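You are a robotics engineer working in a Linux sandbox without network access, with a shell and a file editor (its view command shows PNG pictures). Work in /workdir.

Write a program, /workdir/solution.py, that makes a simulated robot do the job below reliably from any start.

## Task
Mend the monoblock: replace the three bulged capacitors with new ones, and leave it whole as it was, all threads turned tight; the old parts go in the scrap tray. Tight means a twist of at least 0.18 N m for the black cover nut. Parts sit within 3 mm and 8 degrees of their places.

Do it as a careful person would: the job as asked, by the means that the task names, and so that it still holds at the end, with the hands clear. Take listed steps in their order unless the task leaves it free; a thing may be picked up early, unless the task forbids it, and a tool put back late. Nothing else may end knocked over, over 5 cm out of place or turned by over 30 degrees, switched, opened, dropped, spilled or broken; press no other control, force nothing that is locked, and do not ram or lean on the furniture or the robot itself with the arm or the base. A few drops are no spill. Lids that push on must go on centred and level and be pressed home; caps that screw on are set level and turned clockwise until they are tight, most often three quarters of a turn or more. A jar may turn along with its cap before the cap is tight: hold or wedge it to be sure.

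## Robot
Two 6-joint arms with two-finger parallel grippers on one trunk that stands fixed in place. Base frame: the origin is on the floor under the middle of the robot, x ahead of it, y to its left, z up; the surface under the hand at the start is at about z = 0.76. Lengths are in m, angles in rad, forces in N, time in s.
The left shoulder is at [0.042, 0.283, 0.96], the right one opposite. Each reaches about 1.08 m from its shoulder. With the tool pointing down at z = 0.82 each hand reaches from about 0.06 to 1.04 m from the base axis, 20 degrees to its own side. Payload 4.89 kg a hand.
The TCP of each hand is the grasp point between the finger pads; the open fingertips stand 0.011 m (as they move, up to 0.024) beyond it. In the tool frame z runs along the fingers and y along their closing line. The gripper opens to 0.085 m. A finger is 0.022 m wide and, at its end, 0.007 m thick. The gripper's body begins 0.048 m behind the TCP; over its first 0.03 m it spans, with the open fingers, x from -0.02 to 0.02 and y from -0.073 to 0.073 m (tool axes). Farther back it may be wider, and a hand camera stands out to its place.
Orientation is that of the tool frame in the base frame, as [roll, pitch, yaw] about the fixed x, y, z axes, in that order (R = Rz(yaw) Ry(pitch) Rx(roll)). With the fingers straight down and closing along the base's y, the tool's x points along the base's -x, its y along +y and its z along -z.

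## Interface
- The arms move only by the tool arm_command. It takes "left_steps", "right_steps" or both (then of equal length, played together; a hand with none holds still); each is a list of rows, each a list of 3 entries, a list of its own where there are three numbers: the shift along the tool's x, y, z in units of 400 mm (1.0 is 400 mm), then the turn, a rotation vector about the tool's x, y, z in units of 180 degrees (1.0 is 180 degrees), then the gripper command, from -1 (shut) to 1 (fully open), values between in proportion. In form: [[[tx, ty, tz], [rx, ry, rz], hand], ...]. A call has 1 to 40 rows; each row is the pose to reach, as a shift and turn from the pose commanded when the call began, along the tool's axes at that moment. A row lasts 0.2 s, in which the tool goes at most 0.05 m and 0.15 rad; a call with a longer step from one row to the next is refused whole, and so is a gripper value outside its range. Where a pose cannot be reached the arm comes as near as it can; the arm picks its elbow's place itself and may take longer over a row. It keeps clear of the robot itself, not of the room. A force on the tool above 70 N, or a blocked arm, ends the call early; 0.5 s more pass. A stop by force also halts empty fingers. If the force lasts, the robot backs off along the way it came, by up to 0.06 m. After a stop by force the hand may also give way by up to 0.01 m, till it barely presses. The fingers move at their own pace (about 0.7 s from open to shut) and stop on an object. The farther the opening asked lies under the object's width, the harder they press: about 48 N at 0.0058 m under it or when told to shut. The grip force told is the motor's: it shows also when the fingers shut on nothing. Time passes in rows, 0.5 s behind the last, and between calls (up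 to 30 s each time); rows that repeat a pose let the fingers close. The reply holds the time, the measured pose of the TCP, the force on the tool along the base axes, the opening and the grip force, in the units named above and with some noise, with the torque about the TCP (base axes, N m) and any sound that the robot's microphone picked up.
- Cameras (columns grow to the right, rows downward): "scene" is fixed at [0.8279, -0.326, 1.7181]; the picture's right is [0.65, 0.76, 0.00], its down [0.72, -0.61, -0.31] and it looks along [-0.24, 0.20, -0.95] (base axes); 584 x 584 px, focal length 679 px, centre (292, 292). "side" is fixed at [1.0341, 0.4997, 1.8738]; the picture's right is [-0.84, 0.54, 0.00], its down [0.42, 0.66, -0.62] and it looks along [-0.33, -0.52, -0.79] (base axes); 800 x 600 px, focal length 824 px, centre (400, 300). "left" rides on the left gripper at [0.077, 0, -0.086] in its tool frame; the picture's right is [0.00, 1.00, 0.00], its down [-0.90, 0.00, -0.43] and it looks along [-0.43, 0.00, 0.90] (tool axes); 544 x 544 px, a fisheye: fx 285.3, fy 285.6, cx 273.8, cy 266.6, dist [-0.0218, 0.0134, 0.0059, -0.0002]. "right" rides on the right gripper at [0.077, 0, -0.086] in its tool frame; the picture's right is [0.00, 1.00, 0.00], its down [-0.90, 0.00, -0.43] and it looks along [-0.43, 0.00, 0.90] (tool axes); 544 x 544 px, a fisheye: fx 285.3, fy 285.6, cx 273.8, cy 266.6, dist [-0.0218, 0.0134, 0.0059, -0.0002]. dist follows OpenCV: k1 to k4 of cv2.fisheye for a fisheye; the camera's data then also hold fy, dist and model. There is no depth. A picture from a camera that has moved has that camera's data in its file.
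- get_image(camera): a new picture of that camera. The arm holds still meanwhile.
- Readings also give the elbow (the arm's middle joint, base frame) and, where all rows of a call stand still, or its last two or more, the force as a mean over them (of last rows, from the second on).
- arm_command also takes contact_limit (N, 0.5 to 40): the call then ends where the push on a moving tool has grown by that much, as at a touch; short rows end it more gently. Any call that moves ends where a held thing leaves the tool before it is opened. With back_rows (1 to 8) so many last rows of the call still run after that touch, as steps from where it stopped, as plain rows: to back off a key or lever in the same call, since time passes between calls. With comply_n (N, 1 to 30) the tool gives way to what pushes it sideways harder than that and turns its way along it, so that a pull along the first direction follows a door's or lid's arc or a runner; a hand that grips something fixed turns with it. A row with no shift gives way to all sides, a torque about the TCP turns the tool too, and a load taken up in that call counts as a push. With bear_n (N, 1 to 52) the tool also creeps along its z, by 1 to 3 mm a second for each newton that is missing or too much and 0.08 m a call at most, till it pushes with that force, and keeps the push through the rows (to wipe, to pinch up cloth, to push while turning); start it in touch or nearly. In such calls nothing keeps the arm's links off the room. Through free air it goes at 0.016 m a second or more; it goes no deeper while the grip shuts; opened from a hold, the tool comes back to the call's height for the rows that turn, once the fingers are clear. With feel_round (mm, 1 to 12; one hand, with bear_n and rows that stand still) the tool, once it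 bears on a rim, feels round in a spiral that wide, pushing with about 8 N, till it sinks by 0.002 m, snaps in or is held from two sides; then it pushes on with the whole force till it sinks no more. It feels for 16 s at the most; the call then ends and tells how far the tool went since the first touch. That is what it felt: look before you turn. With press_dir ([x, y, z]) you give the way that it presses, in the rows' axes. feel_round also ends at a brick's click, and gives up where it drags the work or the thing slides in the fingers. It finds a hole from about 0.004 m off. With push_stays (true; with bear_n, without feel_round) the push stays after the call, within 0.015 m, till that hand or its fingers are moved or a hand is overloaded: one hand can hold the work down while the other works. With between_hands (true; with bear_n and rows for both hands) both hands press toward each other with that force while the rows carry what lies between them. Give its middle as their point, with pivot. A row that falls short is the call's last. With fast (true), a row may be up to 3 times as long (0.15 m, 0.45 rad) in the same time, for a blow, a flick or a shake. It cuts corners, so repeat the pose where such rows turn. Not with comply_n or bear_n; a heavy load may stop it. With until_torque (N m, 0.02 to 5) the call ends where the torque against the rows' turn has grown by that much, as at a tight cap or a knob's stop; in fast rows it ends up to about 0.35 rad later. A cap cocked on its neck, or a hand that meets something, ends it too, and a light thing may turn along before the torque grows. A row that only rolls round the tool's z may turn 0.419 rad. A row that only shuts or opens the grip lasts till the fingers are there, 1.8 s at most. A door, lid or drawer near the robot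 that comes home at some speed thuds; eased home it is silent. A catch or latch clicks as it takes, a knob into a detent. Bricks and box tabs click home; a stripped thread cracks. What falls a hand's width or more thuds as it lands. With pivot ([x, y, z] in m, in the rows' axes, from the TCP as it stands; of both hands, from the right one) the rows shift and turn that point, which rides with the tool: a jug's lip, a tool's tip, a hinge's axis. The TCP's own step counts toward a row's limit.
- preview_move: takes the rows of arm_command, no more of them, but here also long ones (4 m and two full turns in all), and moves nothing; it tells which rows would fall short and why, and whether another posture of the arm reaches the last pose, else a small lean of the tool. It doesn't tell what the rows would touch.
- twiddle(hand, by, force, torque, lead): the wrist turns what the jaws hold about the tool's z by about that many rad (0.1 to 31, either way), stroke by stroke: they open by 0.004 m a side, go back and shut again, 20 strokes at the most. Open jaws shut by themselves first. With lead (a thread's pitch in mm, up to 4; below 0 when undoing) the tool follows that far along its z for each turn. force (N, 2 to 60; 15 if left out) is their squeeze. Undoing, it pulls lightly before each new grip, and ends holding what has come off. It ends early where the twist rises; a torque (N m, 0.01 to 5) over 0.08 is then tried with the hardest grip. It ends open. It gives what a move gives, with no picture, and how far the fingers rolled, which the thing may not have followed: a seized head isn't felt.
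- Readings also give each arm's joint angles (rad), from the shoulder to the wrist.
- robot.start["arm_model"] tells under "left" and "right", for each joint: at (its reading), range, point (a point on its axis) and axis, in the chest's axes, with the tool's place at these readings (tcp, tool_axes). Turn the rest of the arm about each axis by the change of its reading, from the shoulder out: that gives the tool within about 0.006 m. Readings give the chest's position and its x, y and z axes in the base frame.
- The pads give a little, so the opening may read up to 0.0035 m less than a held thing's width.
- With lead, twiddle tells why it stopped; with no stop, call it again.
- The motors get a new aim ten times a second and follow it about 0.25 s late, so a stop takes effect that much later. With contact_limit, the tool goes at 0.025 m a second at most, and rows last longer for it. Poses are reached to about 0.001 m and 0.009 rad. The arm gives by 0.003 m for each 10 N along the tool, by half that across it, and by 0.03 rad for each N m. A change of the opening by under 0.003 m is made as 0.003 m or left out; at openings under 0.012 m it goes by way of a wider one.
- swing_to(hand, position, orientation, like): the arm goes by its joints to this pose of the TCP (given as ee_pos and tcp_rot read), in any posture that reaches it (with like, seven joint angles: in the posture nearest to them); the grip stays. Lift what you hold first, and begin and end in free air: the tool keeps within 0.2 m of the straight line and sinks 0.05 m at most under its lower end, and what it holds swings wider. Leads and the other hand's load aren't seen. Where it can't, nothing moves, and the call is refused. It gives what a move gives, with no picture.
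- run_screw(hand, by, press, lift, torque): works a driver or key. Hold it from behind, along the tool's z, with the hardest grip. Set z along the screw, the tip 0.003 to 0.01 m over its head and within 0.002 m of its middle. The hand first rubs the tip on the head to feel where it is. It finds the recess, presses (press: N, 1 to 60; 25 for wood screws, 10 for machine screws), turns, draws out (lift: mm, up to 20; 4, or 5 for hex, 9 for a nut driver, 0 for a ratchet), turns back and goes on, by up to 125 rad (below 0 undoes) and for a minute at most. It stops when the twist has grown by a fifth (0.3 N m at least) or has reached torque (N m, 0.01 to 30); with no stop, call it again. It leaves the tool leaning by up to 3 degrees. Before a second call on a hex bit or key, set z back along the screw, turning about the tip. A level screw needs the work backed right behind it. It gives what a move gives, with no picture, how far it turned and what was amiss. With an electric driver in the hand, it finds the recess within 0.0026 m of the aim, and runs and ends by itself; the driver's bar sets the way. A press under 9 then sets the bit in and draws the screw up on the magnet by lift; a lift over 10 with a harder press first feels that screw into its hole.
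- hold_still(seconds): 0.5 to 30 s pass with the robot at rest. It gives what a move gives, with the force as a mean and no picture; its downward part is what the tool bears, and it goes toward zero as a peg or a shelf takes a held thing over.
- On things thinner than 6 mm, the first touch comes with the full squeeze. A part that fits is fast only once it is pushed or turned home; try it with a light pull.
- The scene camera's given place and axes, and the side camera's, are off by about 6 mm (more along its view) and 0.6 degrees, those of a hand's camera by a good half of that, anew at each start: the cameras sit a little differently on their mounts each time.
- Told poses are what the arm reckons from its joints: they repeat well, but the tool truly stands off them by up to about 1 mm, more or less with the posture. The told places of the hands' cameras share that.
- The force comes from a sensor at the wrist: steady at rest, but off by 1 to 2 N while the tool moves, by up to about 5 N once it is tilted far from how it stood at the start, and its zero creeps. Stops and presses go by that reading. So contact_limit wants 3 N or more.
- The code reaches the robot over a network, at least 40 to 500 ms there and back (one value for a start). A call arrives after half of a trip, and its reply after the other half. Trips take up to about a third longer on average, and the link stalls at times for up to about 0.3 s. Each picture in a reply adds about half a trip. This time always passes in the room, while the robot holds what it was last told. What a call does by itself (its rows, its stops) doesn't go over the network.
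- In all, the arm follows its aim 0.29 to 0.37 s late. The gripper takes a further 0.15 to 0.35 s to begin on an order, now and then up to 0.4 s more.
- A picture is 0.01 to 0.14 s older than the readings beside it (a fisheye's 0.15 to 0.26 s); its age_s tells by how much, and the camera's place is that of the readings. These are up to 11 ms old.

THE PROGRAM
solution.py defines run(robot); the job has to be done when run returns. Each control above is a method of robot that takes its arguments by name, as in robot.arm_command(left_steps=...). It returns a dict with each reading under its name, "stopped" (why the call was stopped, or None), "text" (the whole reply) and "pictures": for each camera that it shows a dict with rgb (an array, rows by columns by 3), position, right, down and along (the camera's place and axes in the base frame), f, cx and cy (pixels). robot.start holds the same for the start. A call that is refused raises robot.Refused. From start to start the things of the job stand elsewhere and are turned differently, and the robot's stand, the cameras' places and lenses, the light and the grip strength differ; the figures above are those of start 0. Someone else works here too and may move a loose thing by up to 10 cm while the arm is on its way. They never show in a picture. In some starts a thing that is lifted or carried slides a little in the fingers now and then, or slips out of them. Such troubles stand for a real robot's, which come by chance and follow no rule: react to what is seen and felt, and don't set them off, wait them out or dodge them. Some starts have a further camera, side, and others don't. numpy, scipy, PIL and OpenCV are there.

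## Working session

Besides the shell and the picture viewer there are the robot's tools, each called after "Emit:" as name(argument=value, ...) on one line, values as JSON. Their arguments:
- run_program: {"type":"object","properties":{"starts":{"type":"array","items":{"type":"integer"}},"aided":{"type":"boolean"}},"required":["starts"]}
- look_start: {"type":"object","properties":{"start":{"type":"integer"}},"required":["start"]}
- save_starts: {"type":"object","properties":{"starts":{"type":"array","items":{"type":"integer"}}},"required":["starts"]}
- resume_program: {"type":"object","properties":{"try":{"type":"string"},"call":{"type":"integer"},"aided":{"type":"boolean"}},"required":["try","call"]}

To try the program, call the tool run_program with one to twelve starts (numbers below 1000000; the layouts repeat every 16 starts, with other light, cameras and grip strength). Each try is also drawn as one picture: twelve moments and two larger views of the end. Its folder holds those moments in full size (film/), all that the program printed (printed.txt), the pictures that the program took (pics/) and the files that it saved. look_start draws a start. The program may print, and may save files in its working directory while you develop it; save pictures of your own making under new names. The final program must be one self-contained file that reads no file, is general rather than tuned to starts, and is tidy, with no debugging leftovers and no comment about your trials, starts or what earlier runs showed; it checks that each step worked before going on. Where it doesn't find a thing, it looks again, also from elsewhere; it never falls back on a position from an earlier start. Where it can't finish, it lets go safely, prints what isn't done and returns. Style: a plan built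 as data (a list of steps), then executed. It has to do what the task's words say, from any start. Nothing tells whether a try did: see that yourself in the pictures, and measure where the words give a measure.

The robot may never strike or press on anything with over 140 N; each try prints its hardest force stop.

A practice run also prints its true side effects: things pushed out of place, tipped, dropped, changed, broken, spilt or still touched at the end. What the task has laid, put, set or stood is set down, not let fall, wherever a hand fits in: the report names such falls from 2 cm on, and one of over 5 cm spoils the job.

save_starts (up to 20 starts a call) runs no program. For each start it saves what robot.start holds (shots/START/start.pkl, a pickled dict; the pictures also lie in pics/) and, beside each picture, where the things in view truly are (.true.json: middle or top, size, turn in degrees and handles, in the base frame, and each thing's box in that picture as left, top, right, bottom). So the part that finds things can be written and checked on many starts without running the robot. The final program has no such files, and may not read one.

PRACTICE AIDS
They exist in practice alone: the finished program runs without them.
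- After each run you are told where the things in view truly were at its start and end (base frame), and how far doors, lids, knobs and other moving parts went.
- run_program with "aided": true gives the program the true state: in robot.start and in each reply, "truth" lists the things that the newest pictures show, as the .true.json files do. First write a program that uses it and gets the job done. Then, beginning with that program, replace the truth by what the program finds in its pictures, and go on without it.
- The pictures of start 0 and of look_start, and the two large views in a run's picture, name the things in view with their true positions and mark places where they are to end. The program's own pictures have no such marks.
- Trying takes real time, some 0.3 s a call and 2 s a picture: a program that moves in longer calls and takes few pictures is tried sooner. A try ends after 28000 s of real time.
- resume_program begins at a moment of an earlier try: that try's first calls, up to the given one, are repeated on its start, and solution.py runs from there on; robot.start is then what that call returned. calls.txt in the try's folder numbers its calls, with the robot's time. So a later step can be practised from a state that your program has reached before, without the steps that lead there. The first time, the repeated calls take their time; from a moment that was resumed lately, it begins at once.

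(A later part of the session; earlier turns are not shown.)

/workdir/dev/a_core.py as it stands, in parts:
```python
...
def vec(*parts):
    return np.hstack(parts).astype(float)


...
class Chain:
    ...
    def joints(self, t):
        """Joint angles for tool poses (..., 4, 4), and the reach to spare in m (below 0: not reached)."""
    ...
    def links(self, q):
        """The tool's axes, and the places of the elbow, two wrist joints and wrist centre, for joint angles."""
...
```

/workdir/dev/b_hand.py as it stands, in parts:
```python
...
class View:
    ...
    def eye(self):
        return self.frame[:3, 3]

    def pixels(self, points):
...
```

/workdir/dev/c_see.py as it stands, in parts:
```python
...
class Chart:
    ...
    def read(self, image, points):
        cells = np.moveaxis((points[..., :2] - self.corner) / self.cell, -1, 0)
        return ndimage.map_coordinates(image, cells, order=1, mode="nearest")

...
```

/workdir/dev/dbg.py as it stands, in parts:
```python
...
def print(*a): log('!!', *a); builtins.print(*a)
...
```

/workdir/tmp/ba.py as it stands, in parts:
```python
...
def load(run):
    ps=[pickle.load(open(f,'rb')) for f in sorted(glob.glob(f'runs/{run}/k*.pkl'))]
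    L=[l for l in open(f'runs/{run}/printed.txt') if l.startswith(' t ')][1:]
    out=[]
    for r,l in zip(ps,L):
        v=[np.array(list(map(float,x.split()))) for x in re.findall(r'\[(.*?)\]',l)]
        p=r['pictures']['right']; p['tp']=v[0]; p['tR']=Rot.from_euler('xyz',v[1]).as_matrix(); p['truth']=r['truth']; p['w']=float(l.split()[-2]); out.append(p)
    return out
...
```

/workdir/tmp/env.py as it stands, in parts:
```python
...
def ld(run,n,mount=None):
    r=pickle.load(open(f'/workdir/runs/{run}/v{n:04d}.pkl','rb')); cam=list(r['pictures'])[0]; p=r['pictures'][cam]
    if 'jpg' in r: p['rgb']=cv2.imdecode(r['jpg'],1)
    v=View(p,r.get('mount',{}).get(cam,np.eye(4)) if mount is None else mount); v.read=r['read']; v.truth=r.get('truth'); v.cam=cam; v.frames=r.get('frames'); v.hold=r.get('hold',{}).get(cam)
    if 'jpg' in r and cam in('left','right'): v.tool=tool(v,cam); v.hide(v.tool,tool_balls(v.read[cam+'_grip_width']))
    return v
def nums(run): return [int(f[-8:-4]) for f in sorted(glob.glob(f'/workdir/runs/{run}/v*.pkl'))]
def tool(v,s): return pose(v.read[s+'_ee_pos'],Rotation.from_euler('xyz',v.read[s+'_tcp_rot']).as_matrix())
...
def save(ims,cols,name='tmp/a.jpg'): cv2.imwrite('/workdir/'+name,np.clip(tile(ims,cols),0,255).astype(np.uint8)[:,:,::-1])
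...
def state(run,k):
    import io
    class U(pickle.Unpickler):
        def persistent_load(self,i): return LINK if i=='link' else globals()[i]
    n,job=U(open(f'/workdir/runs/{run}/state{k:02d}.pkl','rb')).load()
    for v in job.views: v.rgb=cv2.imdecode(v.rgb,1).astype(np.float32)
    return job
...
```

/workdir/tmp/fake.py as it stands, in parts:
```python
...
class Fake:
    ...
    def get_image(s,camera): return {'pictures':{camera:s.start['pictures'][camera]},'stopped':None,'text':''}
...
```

Emit:
run_program(starts=[31,30,24,27,21,7], aided=true)

```text
start 31: the program ran to its end; ended at 1758 s after 1057 calls; force stops 0; side effects: none; picture: runs/024_start31/film.png
truly, at the start (base frame, m): finned cover middle [0.738, -0.01, 0.835], turned -90.0 degrees; new capacitor middle [0.779, 0.152, 0.785], turned -40.0 degrees; new capacitor middle [0.621, -0.05, 0.785], turned 23.0 degrees; new capacitor middle [0.601, -0.219, 0.784], turned 81.0 degrees; black cover nut middle [0.738, 0.073, 0.855], turned -90.0 degrees; black cover nut middle [0.738, -0.093, 0.855], turned -90.0 degrees; scrap tray top [0.724, -0.327, 0.776], turned 91.0 degrees; steel parts dish middle [0.92, 0.37, 0.781], turned -90.0 degrees; scrap tray middle [0.724, -0.327, 0.784], turned 91.0 degrees; cross screwdriver middle [0.94, 0.19, 0.775], turned -6.0 degrees; steel cup middle [0.89, 0.51, 0.785], turned -90.0 degrees; flat screwdriver middle [0.95, 0.135, 0.775], turned 5.0 degrees; monoblock chassis middle [0.738, -0.007, 0.813], turned -90.0 degrees; teal job board middle [0.708, -0.03, 0.772], turned -90.0 degrees; pliers middle [0.94, 0.042, 0.768], turned -10.0 degrees
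truly, at the end (base frame, m): finned cover middle [0.74, -0.017, 0.835], turned -91.0 degrees; new capacitor middle [0.761, -0.058, 0.806], turned -91.0 degrees; new capacitor middle [0.761, -0.016, 0.806], turned -91.0 degrees; new capacitor middle [0.762, 0.026, 0.806], turned -91.0 degrees; black cover nut middle [0.741, 0.067, 0.855], turned -58.0 degrees; black cover nut middle [0.738, -0.099, 0.855], turned 92.0 degrees; bulged capacitor middle [0.771, -0.307, 0.789], turned -179.0 degrees; bulged capacitor middle [0.712, -0.308, 0.789], turned 159.0 degrees; bulged capacitor middle [0.677, -0.35, 0.792], turned -180.0 degrees; scrap tray top [0.724, -0.328, 0.776], turned 91.0 degrees; scrap tray middle [0.724, -0.328, 0.784], turned 91.0 degrees
fit a new capacitor: the new capacitor slipped out of the fingers
fit a new capacitor: a new capacitor does not sit home
fit a new capacitor: the new capacitor does not come free
LEFT 0 t 1758.3

start 30: the program ran to its end; ended at 1626 s after 862 calls; force stops 0; side effects: none; picture: runs/024_start30/film.png
truly, at the start (base frame, m): finned cover middle [0.788, -0.06, 0.835], turned -90.0 degrees; new capacitor middle [0.832, -0.184, 0.785], turned 52.0 degrees; new capacitor middle [0.845, -0.282, 0.785], turned 158.0 degrees; new capacitor middle [0.896, 0.012, 0.772], turned 160.0 degrees; black cover nut middle [0.788, 0.023, 0.855], turned -90.0 degrees; black cover nut middle [0.788, -0.143, 0.855], turned -90.0 degrees; scrap tray top [0.773, -0.392, 0.776], turned -90.0 degrees; scrap tray middle [0.773, -0.392, 0.784], turned -90.0 degrees; teal job board middle [0.758, -0.08, 0.772], turned -90.0 degrees; monoblock chassis middle [0.788, -0.057, 0.813], turned -90.0 degrees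; block battery middle [0.92, -0.202, 0.768], turned -80.0 degrees; sponge middle [0.95, -0.37, 0.776]
truly, at the end (base frame, m): clamp bar middle [0.748, 0.099, 0.78], turned 180.0 degrees; finned cover middle [0.748, 0.22, 0.805], turned 180.0 degrees; new capacitor middle [0.837, -0.047, 0.805], turned -91.0 degrees; new capacitor middle [0.837, -0.089, 0.808], turned -91.0 degrees; new capacitor middle [0.698, -0.131, 0.785], turned 180.0 degrees; black cover nut middle [0.668, 0.069, 0.779], turned -55.0 degrees; black cover nut middle [0.678, -0.17, 0.779], turned -148.0 degrees; bulged capacitor middle [0.83, -0.411, 0.789], turned 172.0 degrees; bulged capacitor middle [0.736, -0.367, 0.789], turned 180.0 degrees; bulged capacitor middle [0.802, -0.417, 0.789], turned -177.0 degrees; scrap tray top [0.774, -0.393, 0.776], turned -90.0 degrees; monoblock chassis middle [0.815, -0.085, 0.813], turned -91.0 degrees; teal job board middle [0.759, -0.082, 0.772], turned -90.0 degrees; insulating tape middle [0.94, -0.1, 0.769], turned -90.0 degrees; block battery middle [0.92, -0.202, 0.768], turned -80.0 degrees; pliers middle [0.99, -0.008, 0.768], turned -10.0 degrees
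fit a new capacitor: the new capacitor slipped out of the fingers
fit a new capacitor: a new capacitor does not sit home
fit a new capacitor: the new capacitor does not come free
fit a new capacitor: a new capacitor does not go into its socket
fit a new capacitor: a new capacitor does not go into its socket
fit a new capacitor: the foam strip is no longer where it was
fit a new capacitor: the new capacitor does not come free
LEFT 7 t 1625.8

start 24: the program ran to its end; ended at 2260 s after 1140 calls; force stops 0; side effects: none; picture: runs/024_start24/film.png
truly, at the start (base frame, m): finned cover middle [0.788, -0.06, 0.835], turned -90.0 degrees; new capacitor middle [0.711, -0.192, 0.784], turned 91.0 degrees; new capacitor middle [0.896, -0.021, 0.772], turned -106.0 degrees; new capacitor middle [0.696, -0.273, 0.785], turned 13.0 degrees; black cover nut middle [0.788, 0.023, 0.855], turned -90.0 degrees; black cover nut middle [0.788, -0.143, 0.855], turned -90.0 degrees; scrap tray top [0.773, -0.392, 0.776], turned -90.0 degrees; scrap tray middle [0.773, -0.392, 0.784], turned -90.0 degrees
truly, at the end (base frame, m): finned cover middle [0.788, -0.062, 0.835], turned -90.0 degrees; new capacitor middle [0.81, -0.103, 0.805], turned -90.0 degrees; new capacitor middle [0.81, -0.061, 0.806], turned -90.0 degrees; new capacitor middle [0.81, -0.019, 0.805], turned -90.0 degrees; black cover nut middle [0.789, 0.022, 0.855], turned 91.0 degrees; black cover nut middle [0.788, -0.144, 0.855], turned 12.0 degrees; bulged capacitor middle [0.82, -0.41, 0.789], turned -179.0 degrees; bulged capacitor middle [0.725, -0.414, 0.789], turned 152.0 degrees; bulged capacitor middle [0.773, -0.418, 0.789], turned 180.0 degrees; scrap tray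 top [0.773, -0.393, 0.776], turned -90.0 degrees; scrap tray middle [0.773, -0.393, 0.784], turned -90.0 degrees; blue plastic tray lid middle [0.637, 0.675, 0.702], turned -87.0 degrees
fit a new capacitor: the new capacitor slipped out of the fingers
fit a new capacitor: the right arm was stopped on its way: stopped in row 25 (right hand): the arm was blocked (forearm on something outside); the commanded pose is now the measured one
let go: the right arm was stopped on its way: stopped in row 3 (right hand): the arm was blocked (forearm on something outside); the commanded pose is now the measured one
let go: the right arm was stopped on its way: stopped in row 3 (right hand): the arm was blocked (forearm on something outside); the commanded pose is now the measured one
let go: the right arm was stopped on its way: stopped in row 3 (right hand): the arm was blocked (forearm on something outside); the commanded pose is now the measured one
fit a new capacitor: the new capacitor slipped out of the fingers
put the hold-down bar back: something is in the fingers' way to the hold-down bar
put the hold-down bar back: something is in the fingers' way to the hold-down bar
put the cover back: the cover slipped out of the fingers
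screw a cover nut tight: the cover nut slipped out of the fingers
LEFT 0 t 2259.4

start 27: the program ran to its end; ended at 2410 s after 1306 calls; force stops 0; side effects: none; picture: runs/024_start27/film.png
truly, at the start (base frame, m): finned cover middle [0.888, -0.11, 0.835], turned -90.0 degrees; new capacitor middle [0.986, -0.2, 0.778], turned -106.0 degrees; new capacitor middle [0.779, -0.14, 0.784], turned -10.0 degrees; new capacitor middle [0.787, -0.297, 0.784], turned 14.0 degrees; black cover nut middle [0.888, -0.027, 0.855], turned -90.0 degrees; black cover nut middle [0.888, -0.193, 0.855], turned -90.0 degrees; scrap tray top [0.873, -0.442, 0.776], turned -90.0 degrees; scrap tray middle [0.873, -0.442, 0.784], turned -90.0 degrees; teal job board middle [0.858, -0.13, 0.772], turned -90.0 degrees
truly, at the end (base frame, m): finned cover middle [0.886, -0.109, 0.835], turned -90.0 degrees; new capacitor middle [0.908, -0.109, 0.805], turned -90.0 degrees; new capacitor middle [0.908, -0.15, 0.806], turned -90.0 degrees; new capacitor middle [0.908, -0.067, 0.806], turned -90.0 degrees; black cover nut middle [0.886, -0.026, 0.855], turned -96.0 degrees; black cover nut middle [0.886, -0.192, 0.855], turned -31.0 degrees; bulged capacitor middle [0.827, -0.441, 0.794], turned -180.0 degrees; bulged capacitor middle [0.92, -0.417, 0.789], turned -179.0 degrees; bulged capacitor middle [0.873, -0.442, 0.794], turned 180.0 degrees; scrap tray top [0.873, -0.442, 0.776], turned -90.0 degrees
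fit a new capacitor: the new capacitor slipped out of the fingers
fit a new capacitor: the new capacitor slipped out of the fingers
fit a new capacitor: the new capacitor slipped out of the fingers
put the cover back: the cover slipped out of the fingers
screw a cover nut tight: the cover nut slipped out of the fingers
screw a cover nut tight: a cover nut does not take its thread
LEFT 0 t 2409.4

start 21: the program ran to its end; ended at 1484 s after 855 calls; force stops 0; side effects: none; picture: runs/024_start21/film.png
truly, at the start (base frame, m): finned cover middle [0.788, -0.06, 0.835], turned -90.0 degrees; new capacitor middle [0.765, -0.199, 0.784], turned 46.0 degrees; new capacitor middle [0.7, -0.312, 0.784], turned 103.0 degrees; new capacitor middle [0.844, -0.225, 0.784], turned 112.0 degrees; black cover nut middle [0.788, 0.023, 0.855], turned -90.0 degrees; black cover nut middle [0.788, -0.143, 0.855], turned -90.0 degrees; scrap tray top [0.773, -0.392, 0.776], turned -90.0 degrees; scrap tray middle [0.773, -0.392, 0.784], turned -90.0 degrees; teal job board middle [0.758, -0.08, 0.772], turned -90.0 degrees; monoblock chassis middle [0.788, -0.057, 0.813], turned -90.0 degrees
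truly, at the end (base frame, m): finned cover middle [0.788, -0.061, 0.835], turned -90.0 degrees; new capacitor middle [0.81, -0.06, 0.806], turned -90.0 degrees; new capacitor middle [0.81, -0.103, 0.805], turned -90.0 degrees; new capacitor middle [0.81, -0.019, 0.806], turned -90.0 degrees; black cover nut middle [0.788, 0.022, 0.855], turned 45.0 degrees; black cover nut middle [0.788, -0.144, 0.855], turned -13.0 degrees; bulged capacitor middle [0.735, -0.371, 0.789], turned 175.0 degrees; bulged capacitor middle [0.827, -0.371, 0.788], turned 159.0 degrees; bulged capacitor middle [0.782, -0.418, 0.789], turned -179.0 degrees; scrap tray top [0.773, -0.392, 0.776], turned -90.0 degrees; scrap tray middle [0.773, -0.392, 0.784], turned -90.0 degrees; blue plastic tray lid middle [0.637, 0.675, 0.702], turned -87.0 degrees
lift off the cover: the cover slipped out of the fingers
LEFT 0 t 1484.3

start 7: the program ran to its end; ended at 728 s after 292 calls; force stops 0; side effects: ca bar on the floor; picture: runs/024_start7/film.png
truly, at the start (base frame, m): finned cover middle [0.838, -0.01, 0.835], turned -90.0 degrees; new capacitor middle [0.723, -0.184, 0.785], turned 25.0 degrees; new capacitor middle [0.946, 0.009, 0.772], turned -159.0 degrees; new capacitor middle [0.781, -0.145, 0.785], turned -30.0 degrees; black cover nut middle [0.838, 0.073, 0.855], turned -90.0 degrees; black cover nut middle [0.838, -0.093, 0.855], turned -90.0 degrees; scrap tray top [0.769, -0.316, 0.776], turned -88.0 degrees; monoblock chassis middle [0.838, -0.007, 0.813], turned -90.0 degrees; teal job board middle [0.808, -0.03, 0.772], turned -90.0 degrees; scrap tray middle [0.769, -0.316, 0.784], turned -88.0 degrees
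truly, at the end (base frame, m): clamp bar middle [0.459, 0.266, 0.007], turned 95.0 degrees; finned cover middle [0.795, -0.5, 0.793], turned -180.0 degrees; new capacitor middle [0.723, -0.184, 0.785], turned 25.0 degrees; new capacitor middle [0.946, 0.009, 0.772], turned -159.0 degrees; new capacitor middle [0.781, -0.145, 0.785], turned -30.0 degrees; black cover nut middle [0.717, 0.12, 0.779], turned -56.0 degrees; black cover nut middle [0.717, -0.09, 0.779], turned -150.0 degrees; bulged capacitor middle [0.86, 0.032, 0.806], turned -90.0 degrees; bulged capacitor middle [0.86, -0.01, 0.806], turned -90.0 degrees; bulged capacitor middle [0.86, -0.052, 0.806], turned -90.0 degrees; scrap tray top [0.769, -0.316, 0.776], turned -88.0 degrees; monoblock chassis middle [0.838, -0.007, 0.813], turned -90.0 degrees; teal job board middle [0.808, -0.03, 0.772], turned -90.0 degrees; scrap tray middle [0.769, -0.316, 0.784], turned -88.0 degrees; cross screwdriver middle [1.04, 0.19, 0.775], turned -6.0 degrees; flat screwdriver middle [1.05, 0.135, 0.775], turned 5.0 degrees
lift off the hold-down bar: the hold-down bar slipped out of the fingers
lift off the hold-down bar: the hold-down bar is not to be seen
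lift off the hold-down bar: the hold-down bar is not to be seen
lift off the hold-down bar: the hold-down bar is not to be seen
lift off the hold-down bar: the hold-down bar is not to be seen
lift off the hold-down bar: the hold-down bar is not to be seen
LEFT 12 t 727.6
```

```bash
cd /workdir && mkdir -p keep && for s in 31 30 24 27 21 7; do cp runs/024_start$s/log.txt keep/024_$s.log; done; n=$(grep -n 'forearm' runs/024_start24/log.txt | head -1 | cut -d: -f1); sed -n "$((n-50)),$((n+28))p" runs/024_start24/log.txt | cut -c1-210
```

```text
   examine -> (new capacitor<0.8079 -0.2886 0.7996 y90.7 z[-0. -0. -1.]> True) 
   [406] 824.8 R n10 0.8094 -0.0170 0.8845 y2.491 F -0.1 0.3 0.4 Tz 0.0 w 0.0853 0.0  
   [407] pic right
   [408] 827.5 R n6 0.8091 -0.0170 0.8845 y0.491 F 0.2 0.4 0.6 Tz 0.0 w 0.0853 0.0  
   [409] pic right
   [410] 830.2 R n6 0.8093 -0.0173 0.8845 y-1.512 F 0.0 1.0 0.4 Tz 0.0 w 0.0853 0.1  
   [411] pic right
   locate right chassis<0.7875 -0.0589 0.7724 y0.0 z[ 0. -0.  1.]> [0.022 0.042 0.052] ->  
   socket 0.0420 -> <0.0220 0.0420 0.0370 y90.0 z[-0. -0. -1.]> 
   choose new capacitor<0.8079 -0.2886 0.7996 y90.7 z[-0. -0. -1.]> arr192 arr192 -> (right <-0.0033 -0.0033 -0.0161 y-135.0 z[0.14 0.14 0.98]> 0.0380) cpu 0.2
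   [412] 837.0 R n24 0.7986 -0.2979 0.8552 y0.800 F -0.5 0.2 1.2 Tz 0.0 w 0.038 0.1  
   [413] pic right
   sight new capacitor<0.8079 -0.2886 0.7996 y90.7 z[-0. -0. -1.]> -> <0.8084 -0.2879 0.7996 y90.7 z[ 0. -0. -1.]> m0.70
   [414] 839.2 R n2 0.8012 -0.2946 0.8375 y0.800 F -0.7 0.6 1.0 Tz 0.0 w 0.038 0.0 {'contact_limit': 5} 
   [415] 840.6 R n2 0.8012 -0.2958 0.8373 y0.800 F -0.4 0.6 0.5 Tz -0.01 w 0.038 0.1  
   [416] 842.0 R n2 0.8016 -0.2948 0.8376 y0.800 F -0.5 0.5 0.8 Tz -0.01 w 0.038 0.1  
   [417] 844.7 R n8 0.8041 -0.2917 0.8152 y0.800 F -0.6 0.6 0.9 Tz 0.0 w 0.038 0.1 {'contact_limit': 4.0} 
   [418] 847.2 R n1 0.8041 -0.2918 0.8152 y0.800 F -0.5 0.6 0.6 Tz 0.0 w 0.0249 22.6  
   [419] 849.3 R n5 0.8041 -0.2919 0.8342 y0.800 F -0.3 0.6 -0.6 Tz -0.02 w 0.0249 21.7 {'contact_limit': 15} 
   [420] 853.0 R n13 0.8062 -0.0195 0.8782 y0.789 F -0.7 0.8 1.5 Tz -0.01 w 0.0368 0.0  
   [421] 854.9 R n1 0.8061 -0.0197 0.8780 y0.789 F -0.6 0.2 1.1 Tz 0.01 w 0.0 31.1  
!! DROPPED new capacitor <0.8097 -0.0162 0.8624 y90.1 z[ 0.01  0.   -1.  ]>
!! fit a new capacitor: the new capacitor slipped out of the fingers
   [422] 856.6 R n1 0.8060 -0.0198 0.8780 y0.789 F -0.8 0.4 1.3 Tz 0.0 w 0.018 0.0  
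   [423] 858.2 R n1 0.8061 -0.0198 0.8780 y0.789 F -0.6 0.3 1.2 Tz 0.01 w 0.0261 0.0  
   [424] 860.4 R n6 0.8020 -0.0248 0.9064 y0.789 F -0.2 -0.2 -0.1 Tz -0.01 w 0.0261 0.1 {'contact_limit': 15} 
   [425] 864.3 R n14 0.8093 -0.0168 0.9121 y2.488 F 0.2 0.2 0.4 Tz 0.01 w 0.0853 0.2  
   [426] pic right
   [427] 867.0 R n6 0.8093 -0.0168 0.9122 y0.492 F 0.0 0.0 -0.7 Tz 0.0 w 0.0853 0.0  
   [428] pic right
   [429] 869.7 R n6 0.8093 -0.0169 0.9121 y-1.510 F 0.4 0.5 -0.3 Tz 0.0 w 0.0853 0.1  
   [430] pic right
   [431] 872.9 R n3 0.8170 -0.0931 0.8837 y-1.594 F 0.4 1.3 0.9 Tz 0.0 w 0.0853 0.0  
   [432] pic right
   [433] 875.6 R n6 0.8168 -0.0928 0.8836 y0.407 F 0.2 0.4 0.1 Tz 0.01 w 0.0853 0.0  
   [434] pic right
   [435] 878.3 R n6 0.8170 -0.0928 0.8836 y2.407 F -0.2 -0.2 0.2 Tz 0.0 w 0.0853 0.2  
   [436] pic right
   locate right new capacitor<0.8173 -0.0923 0.8099 y0.0 z[-0.01  0.01  1.  ]> ->  
   examine -> (new capacitor<0.8173 -0.0923 0.8100 y0.0 z[-0.  0.  1.]> False) 
   choose new capacitor<0.8173 -0.0923 0.8100 y0.0 z[-0.  0.  1.]> [] [] -> None cpu 0.0
   choose new capacitor<0.8173 -0.0923 0.8100 y0.0 z[-0.  0.  1.]> arr432 arr432 -> (right <-0.0087 0.0087 0.0126 y135.0 z[ 0.49 -0.49 -0.72]> 0.0380) cpu 0.3
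   [437] 886.9 R n29 0.7887 -0.0646 0.8508 y-0.786 F 0.7 1.1 0.4 Tz -0.07 w 0.0383 0.0  
   [438] pic right
   sight new capacitor<0.8173 -0.0923 0.8100 y0.0 z[-0.  0.  1.]> -> <0.8178 -0.0919 0.8100 y-0.0 z[-0.  0.  1.]> m0.80
   [439] 889.3 R n2 0.7976 -0.0735 0.8382 y-0.786 F 0.7 -0.3 0.7 Tz 0.02 w 0.0383 0.1 {'contact_limit': 5} 
   [440] 890.7 R n2 0.7976 -0.0723 0.8382 y-0.786 F 0.5 0.1 0.7 Tz 0.01 w 0.0383 0.1  
   [441] 893.3 R n8 0.8087 -0.0836 0.8226 y-0.786 F 0.8 1.1 0.6 Tz -0.08 w 0.0383 0.1 {'contact_limit': 4.0} 
   [442] 895.8 R n1 0.8087 -0.0836 0.8226 y-0.786 F 1.0 1.0 0.5 Tz -0.08 w 0.0249 22.2  
   [443] 897.9 R n5 0.8085 -0.0837 0.8414 y-0.786 F 0.7 0.9 -0.7 Tz -0.07 w 0.0249 22.4 {'contact_limit': 15} 
   [444] 905.2 R n26 0.6905 -0.5121 0.8667 y-2.102 F -1.8 -0.2 -0.3 Tz -0.15 w 0.0249 21.9  ['the right forearm leant on something, up to 44 N', 'stopped in row 25 (right hand): the arm was blocked (forearm on 
!! fit a new capacitor: the right arm was stopped on its way: stopped in row 25 (right hand): the arm was blocked (forearm on something outside); the commanded pose is now the measured one
   [445] pic right
   hold new capacitor match 0.25 shift [0. 0. 0.] turn [0. 0. 0.]
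   read_stripe <0.6971 -0.5016 0.8547 y-30.4 z[-0.5  -0.86  0.  ]> -> None 
   stand right -> False 
   [446] 908.6 R n3 0.6929 -0.5131 0.8668 y-2.102 F -2.9 -0.7 -0.7 Tz -0.22 w 0.0249 21.4  ['the right forearm leant on something, up to 34 N', 'stopped in row 3 (right hand): the arm was blocked (forearm on so
!! let go: the right arm was stopped on its way: stopped in row 3 (right hand): the arm was blocked (forearm on something outside); the commanded pose is now the measured one
   [447] pic right
   hold new capacitor match 0.25 shift [0. 0. 0.] turn [0. 0. 0.]
   read_stripe <0.6994 -0.5022 0.8547 y-30.5 z[-0.5  -0.86  0.  ]> -> None 
   stand right -> False 
   [448] 910.9 R n6 0.7015 -0.5148 0.8603 y-2.168 F -2.8 -0.8 0.0 Tz -0.16 w 0.0249 22.1  ['the right forearm leant on something, up to 23 N', 'stopped in row 3 (right hand): the arm was blocked (forearm on som
!! let go: the right arm was stopped on its way: stopped in row 3 (right hand): the arm was blocked (forearm on something outside); the commanded pose is now the measured one
   [449] pic right
   hold new capacitor match 0.25 shift [0. 0. 0.] turn [0. 0. 0.]
   read_stripe <0.7088 -0.5051 0.8477 y-35.6 z[-0.56 -0.83  0.02]> -> None 
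   stand right -> False 
   [450] 913.1 R n5 0.7074 -0.5196 0.8629 y-2.193 F -2.4 -0.4 0.2 Tz -0.15 w 0.0249 21.5  ['the right forearm leant on something, up to 62 N', 'hardest press of base, trunk or arm so far: 59 N', 'stopped in row
!! let go: the right arm was stopped on its way: stopped in row 3 (right hand): the arm was blocked (forearm on something outside); the commanded pose is now the measured one
   [451] 915.1 R n40 0.7103 -0.5223 0.8649 y-2.173 F -2.1 -0.1 0.3 Tz -0.14 w 0.0249 22.0 {'contact_limit': 4.0} ['the right forearm leant on something, up to 81 N', 'hardest press of base, trunk or arm so far:
   [452] 916.4 R n1 0.7107 -0.5227 0.8650 y-2.173 F -2.0 -0.2 -0.2 Tz -0.12 w 0.0249 22.3  ['the right forearm leant on something, up to 28 N', 'hardest press of base, trunk or arm so far: 80 N']
   [453] 918.0 R n1 0.7106 -0.5226 0.8644 y-2.178 F -2.1 -0.6 0.2 Tz -0.11 w 0.0368 0.0  ['the right forearm leant on something, up to 22 N', 'heard: thud', 'hardest press of base, trunk or arm so far: 80 N']
   [454] 919.6 R n3 0.6937 -0.5449 0.8913 y-2.180 F -2.2 0.0 -0.4 Tz -0.15 w 0.0368 0.0  ['the right forearm leant on something, up to 14 N', 'hardest press of base, trunk or arm so far: 80 N']
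   [455] 924.1 R n17 0.6883 -0.0604 0.8372 y-1.482 F 0.2 0.5 0.5 Tz 0.02 w 0.0853 0.1  ['hardest press of base, trunk or arm so far: 80 N']
   [456] pic right
   [457] 926.8 R n6 0.6882 -0.0605 0.8367 y0.521 F 0.1 0.6 0.5 Tz 0.01 w 0.0853 0.0  ['hardest press of base, trunk or arm so far: 80 N']
   [458] pic right
   [459] 929.6 R n6 0.6882 -0.0606 0.8368 y2.521 F 0.1 0.6 0.8 Tz 0.01 w 0.0853 0.1  ['hardest press of base, trunk or arm so far: 80 N']
```

View /workdir/runs/024_start24/film.png

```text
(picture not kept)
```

```bash
cd /workdir && cat > tmp/t.py <<'EOF'
exec(open('/workdir/tmp/env.py').read())
run='024_start24'
job=state(run,9); v=ld(run,445); t=tool(v,'right'); q=job.right.chain.joints(t)[0]
print(t); print(job.right.chain.links(q)[1], v.read['right_elbow'])
for x in v.truth: print(x['name'],x.get('centre'),x.get('size'))
names={}
for f in glob.glob('/workdir/shots/*/pics/*.true.json'):
    d=json.load(open(f)); d=d if isinstance(d,list) else d.get('things',d)
    for x in d:
        c=x.get('centre') or x.get('top')
        if c and (abs(c[1])>0.55 or c[0]<0.5 or c[2]>0.87): names.setdefault(x['name'],set()).add((f.split('/')[3],tuple(np.round(c,2)),tuple(np.round(x.get('size',[]),2))))
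for k,vv in names.items(): print(k,[ (a,[float(z) for z in b],[float(z) for z in c]) for a,b,c in sorted(vv)[:3]])
save([v.rgb, ld(run,4).rgb, ld(run,3).rgb],3)
EOF
python3 tmp/t.py; grep -l 'leant on' runs/*/log.txt
```

```text
[[ 0.3531  0.863   0.3614  0.6905]
 [ 0.6015 -0.5052  0.6189 -0.5121]
 [ 0.7167 -0.0011 -0.6974  0.8667]
 [ 0.      0.      0.      1.    ]]
[[ 0.2264 -0.5456  1.3303]
 [ 0.443  -0.709   1.0475]
 [ 0.5237 -0.602   1.0475]
 [ 0.603  -0.6619  1.0355]] [0.231, -0.54, 1.33]
clamp bar [0.748, 0.099, 0.78] [0.152, 0.018, 0.017]
finned cover [0.747, 0.21, 0.805] [0.2, 0.13, 0.066]
new capacitor [0.695, -0.504, 0.855] [0.025, 0.025, 0.037]
new capacitor [0.896, -0.021, 0.772] [0.025, 0.025, 0.037]
new capacitor [0.691, -0.064, 0.785] [0.025, 0.025, 0.037]
black cover nut [0.668, 0.069, 0.779] [0.024, 0.024, 0.014]
black cover nut [0.667, -0.111, 0.779] [0.024, 0.024, 0.014]
bulged capacitor [0.819, -0.41, 0.789] [0.025, 0.025, 0.037]
bulged capacitor [0.725, -0.413, 0.789] [0.025, 0.025, 0.037]
bulged capacitor [0.773, -0.418, 0.789] [0.025, 0.025, 0.037]
scrap tray None [0.086, 0.14]
scrap tray [0.773, -0.392, 0.784] [0.095, 0.15, 0.025]
sponge [0.95, -0.37, 0.776] None
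yellow wiping cloth [0.99, -0.559, 0.761] None
block battery [0.92, -0.201, 0.768] [0.049, 0.026, 0.017]
old relay board [1.08, -0.39, 0.766] [0.12, 0.06, 0.012]
runs/024_start24/log.txt
```

View /workdir/tmp/a.jpg

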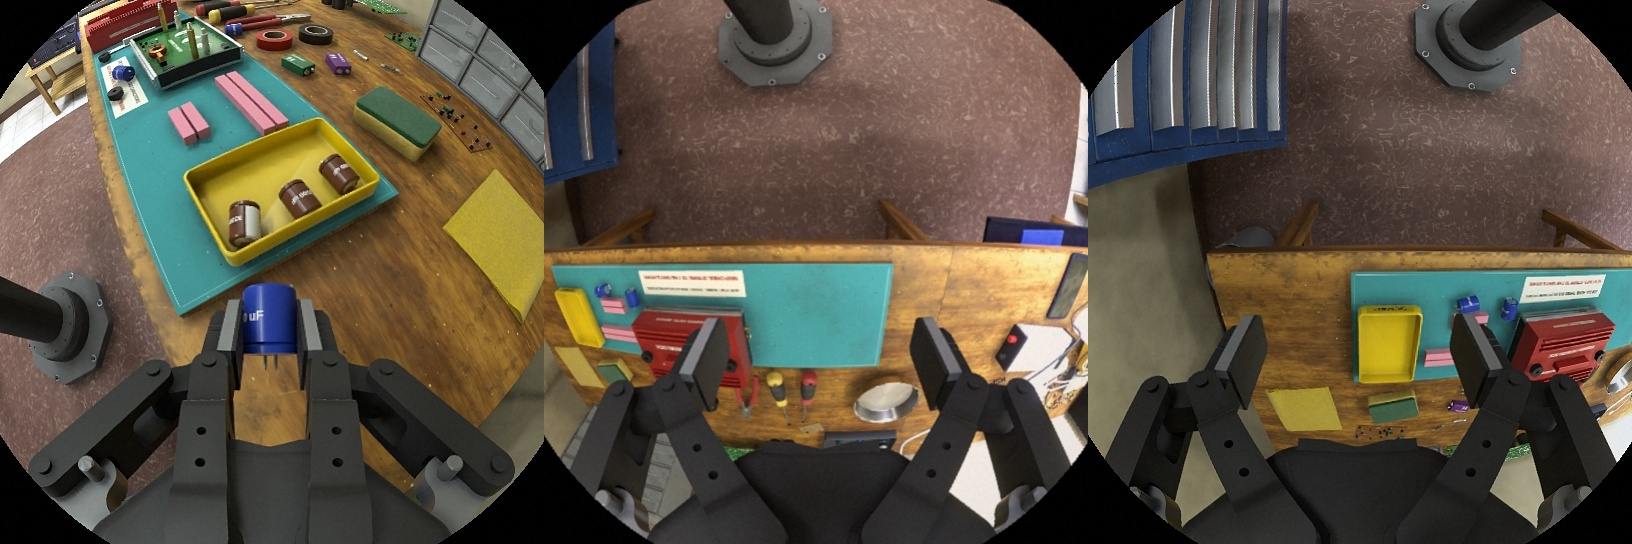

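```bash
cd /workdir && cat > tmp/t.py <<'EOF'
exec(open('/workdir/tmp/env.py').read())
run='024_start24'
def back(v,px,z):
    r=least_squares(lambda p: v.pixels(vec(p,z))-px, v.eye[:2]+0.01); return r.x
v=ld(run,3)
print('cab floor corner',back(v,(90,165),0.0),back(v,(90,165),0.1),'wall floor',back(v,(120,255),0),back(v,(95,185),0),'bench corner',back(v,(122,255),0.76), 'cab far corner',back(v,(200,145),0.1))
ns=nums(run)[:24]
ims=[]
for n in ns:
    w=ld(run,n)
    if w.cam in('scene','side') or n in(ns[12],ns[15],ns[19],ns[11]): ims.append(cv2.resize(w.rgb,(560,560))); print(n,w.cam,w.eye)
save(ims,3)
EOF
python3 tmp/t.py
```

```text
cab floor corner [ 0.4966 -1.2671] [ 0.4938 -1.1938] wall floor [ 0.9429 -1.1777] [ 0.5928 -1.2521] bench corner [ 0.6228 -0.6767] cab far corner [ 0.4734 -0.7025]
1 scene [0.8703 0.074  1.7349]
2 side [ 1.0945 -0.4877  1.5815]
21 left [0.7701 0.3659 1.0255]
24 right [ 0.6522 -0.3238  1.0452]
30 right [ 0.7618 -0.3233  0.9951]
38 right [ 0.773  -0.4734  1.0252]
```

View /workdir/tmp/a.jpg

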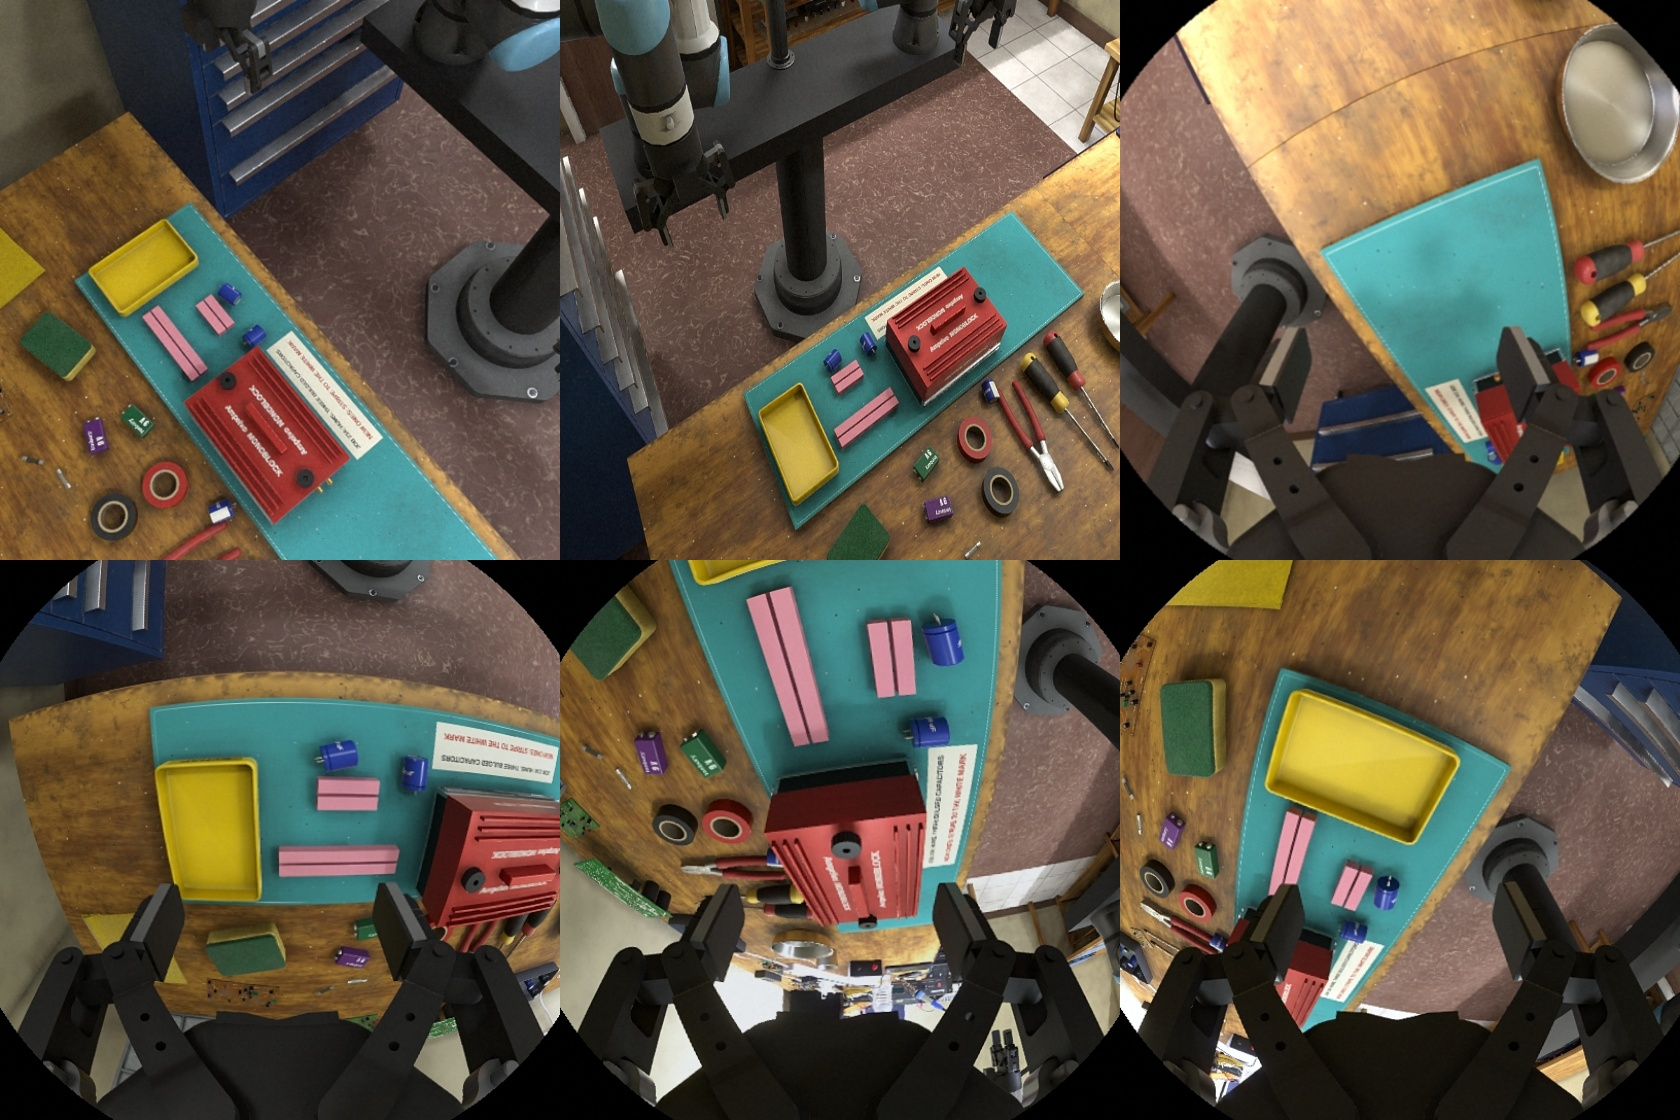

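```bash
cd /workdir && cat > solution.py <<'EOF'
def run(robot):
    s = robot.start
    print({k: s[k] for k in ('t', 'right_ee_pos', 'right_tcp_rot', 'left_ee_pos') if k in s})
    robot.get_image(camera='right')
    robot.get_image(camera='scene')
EOF
```

```text
(no output)
```

Emit:
resume_program(try="023_start31", call=811, aided=true)

```text
start 31: the program ran to its end; ended at 1225 s after 2 calls; force stops 0; side effects: none; picture: runs/025_start31/film.png
truly, at the start (base frame, m): finned cover middle [0.738, -0.01, 0.835], turned -90.0 degrees; new capacitor middle [0.779, 0.152, 0.785], turned -40.0 degrees; new capacitor middle [0.621, -0.05, 0.785], turned 23.0 degrees; new capacitor middle [0.601, -0.219, 0.784], turned 81.0 degrees; black cover nut middle [0.738, 0.073, 0.855], turned -90.0 degrees; black cover nut middle [0.738, -0.093, 0.855], turned -90.0 degrees; scrap tray top [0.724, -0.327, 0.776], turned 91.0 degrees; steel parts dish middle [0.92, 0.37, 0.781], turned -90.0 degrees; scrap tray middle [0.724, -0.327, 0.784], turned 91.0 degrees; cross screwdriver middle [0.94, 0.19, 0.775], turned -6.0 degrees; steel cup middle [0.89, 0.51, 0.785], turned -90.0 degrees; flat screwdriver middle [0.95, 0.135, 0.775], turned 5.0 degrees; monoblock chassis middle [0.738, -0.007, 0.813], turned -90.0 degrees; teal job board middle [0.708, -0.03, 0.772], turned -90.0 degrees; pliers middle [0.94, 0.042, 0.768], turned -10.0 degrees
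truly, at the end (base frame, m): clamp bar middle [0.658, 0.189, 0.78], turned -90.0 degrees; finned cover middle [0.718, 0.429, 0.793], turned 0.0 degrees; new capacitor middle [0.758, -0.163, 0.796], turned -87.0 degrees; new capacitor middle [0.76, -0.011, 0.806], turned -90.0 degrees; new capacitor middle [0.76, 0.033, 0.807], turned -90.0 degrees; black cover nut middle [0.618, 0.12, 0.779], turned -55.0 degrees; black cover nut middle [0.619, -0.139, 0.779], turned -58.0 degrees; bulged capacitor middle [0.773, -0.347, 0.789], turned -171.0 degrees; bulged capacitor middle [0.677, -0.302, 0.789], turned -178.0 degrees; bulged capacitor middle [0.722, -0.353, 0.789], turned -179.0 degrees; scrap tray top [0.724, -0.327, 0.776], turned 90.0 degrees; scrap tray middle [0.724, -0.328, 0.784], turned 90.0 degrees
{'t': 1224.2, 'right_ee_pos': [0.4534, -0.3719, 0.9787], 'right_tcp_rot': [3.14, -0.003, 1.257], 'left_ee_pos': [0.4998, 0.4501, 1.0507]}
```

```bash
cd /workdir && ls runs/025_start31 runs/025_start31/pics | head -20; tail -5 runs/025_start31/calls.txt | cut -c1-300
```

```text
runs/025_start31:
calls.txt
film
film.png
pics
printed.txt
solution.py

runs/025_start31/pics:
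869_right.json
869_right.png
870_right.json
870_right.png
871_scene.json
871_scene.png
809 1222.1 s get_image
810 1224.1 s arm_command
811 1224.2 s get_image
812 1224.4 s get_image
813 1224.5 s get_image
```

Emit:
resume_program(try="023_start31", call=812, aided=true)

```text
start 31: the program ran to its end; ended at 1227 s after 2 calls; force stops 1, the hardest at 202 N; side effects: none; picture: runs/026_start31/film.png
truly, at the start (base frame, m): finned cover middle [0.738, -0.01, 0.835], turned -90.0 degrees; new capacitor middle [0.779, 0.152, 0.785], turned -40.0 degrees; new capacitor middle [0.621, -0.05, 0.785], turned 23.0 degrees; new capacitor middle [0.601, -0.219, 0.784], turned 81.0 degrees; black cover nut middle [0.738, 0.073, 0.855], turned -90.0 degrees; black cover nut middle [0.738, -0.093, 0.855], turned -90.0 degrees; scrap tray top [0.724, -0.327, 0.776], turned 91.0 degrees; steel parts dish middle [0.92, 0.37, 0.781], turned -90.0 degrees; scrap tray middle [0.724, -0.327, 0.784], turned 91.0 degrees; cross screwdriver middle [0.94, 0.19, 0.775], turned -6.0 degrees; steel cup middle [0.89, 0.51, 0.785], turned -90.0 degrees; flat screwdriver middle [0.95, 0.135, 0.775], turned 5.0 degrees; monoblock chassis middle [0.738, -0.007, 0.813], turned -90.0 degrees; teal job board middle [0.708, -0.03, 0.772], turned -90.0 degrees; pliers middle [0.94, 0.042, 0.768], turned -10.0 degrees
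truly, at the end (base frame, m): clamp bar middle [0.658, 0.189, 0.78], turned -90.0 degrees; finned cover middle [0.718, 0.429, 0.793], turned 0.0 degrees; new capacitor middle [0.758, -0.163, 0.796], turned -87.0 degrees; new capacitor middle [0.76, -0.011, 0.806], turned -90.0 degrees; new capacitor middle [0.76, 0.033, 0.807], turned -90.0 degrees; black cover nut middle [0.618, 0.12, 0.779], turned -55.0 degrees; black cover nut middle [0.619, -0.139, 0.779], turned -58.0 degrees; bulged capacitor middle [0.773, -0.347, 0.789], turned -171.0 degrees; bulged capacitor middle [0.677, -0.302, 0.789], turned -178.0 degrees; bulged capacitor middle [0.722, -0.353, 0.789], turned -179.0 degrees; scrap tray top [0.724, -0.327, 0.776], turned 90.0 degrees; top tool cabinet drawer middle [0.08, -0.769, 0.872], slid to 0.0 (shut 0.0, open 0.375); second tool cabinet drawer middle [0.08, -0.769, 0.779], slid to 0.0 (shut 0.0, open 0.375); scrap tray middle [0.724, -0.328, 0.784], turned 90.0 degrees; third tool cabinet drawer middle [0.08, -0.769, 0.685], slid to 0.0 (shut 0.0, open 0.375)
truly, parts that move: top tool cabinet drawer slides from 0 (shut) to 375 (open) mm: 0 at the start, 0 to 0 on the way, 0 at the end; second tool cabinet drawer slides from 0 (shut) to 375 (open) mm: 0 at the start, 0 to 0 on the way, 0 at the end; third tool cabinet drawer slides from 0 (shut) to 375 (open) mm: 0 at the start, 0 to 0 on the way, 0 at the end
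{'t': 1226.9, 'right_ee_pos': [0.4144, -0.5912, 0.8669], 'right_tcp_rot': [-3.133, -0.007, 0.686], 'left_ee_pos': [0.4994, 0.4501, 1.0506]}
```

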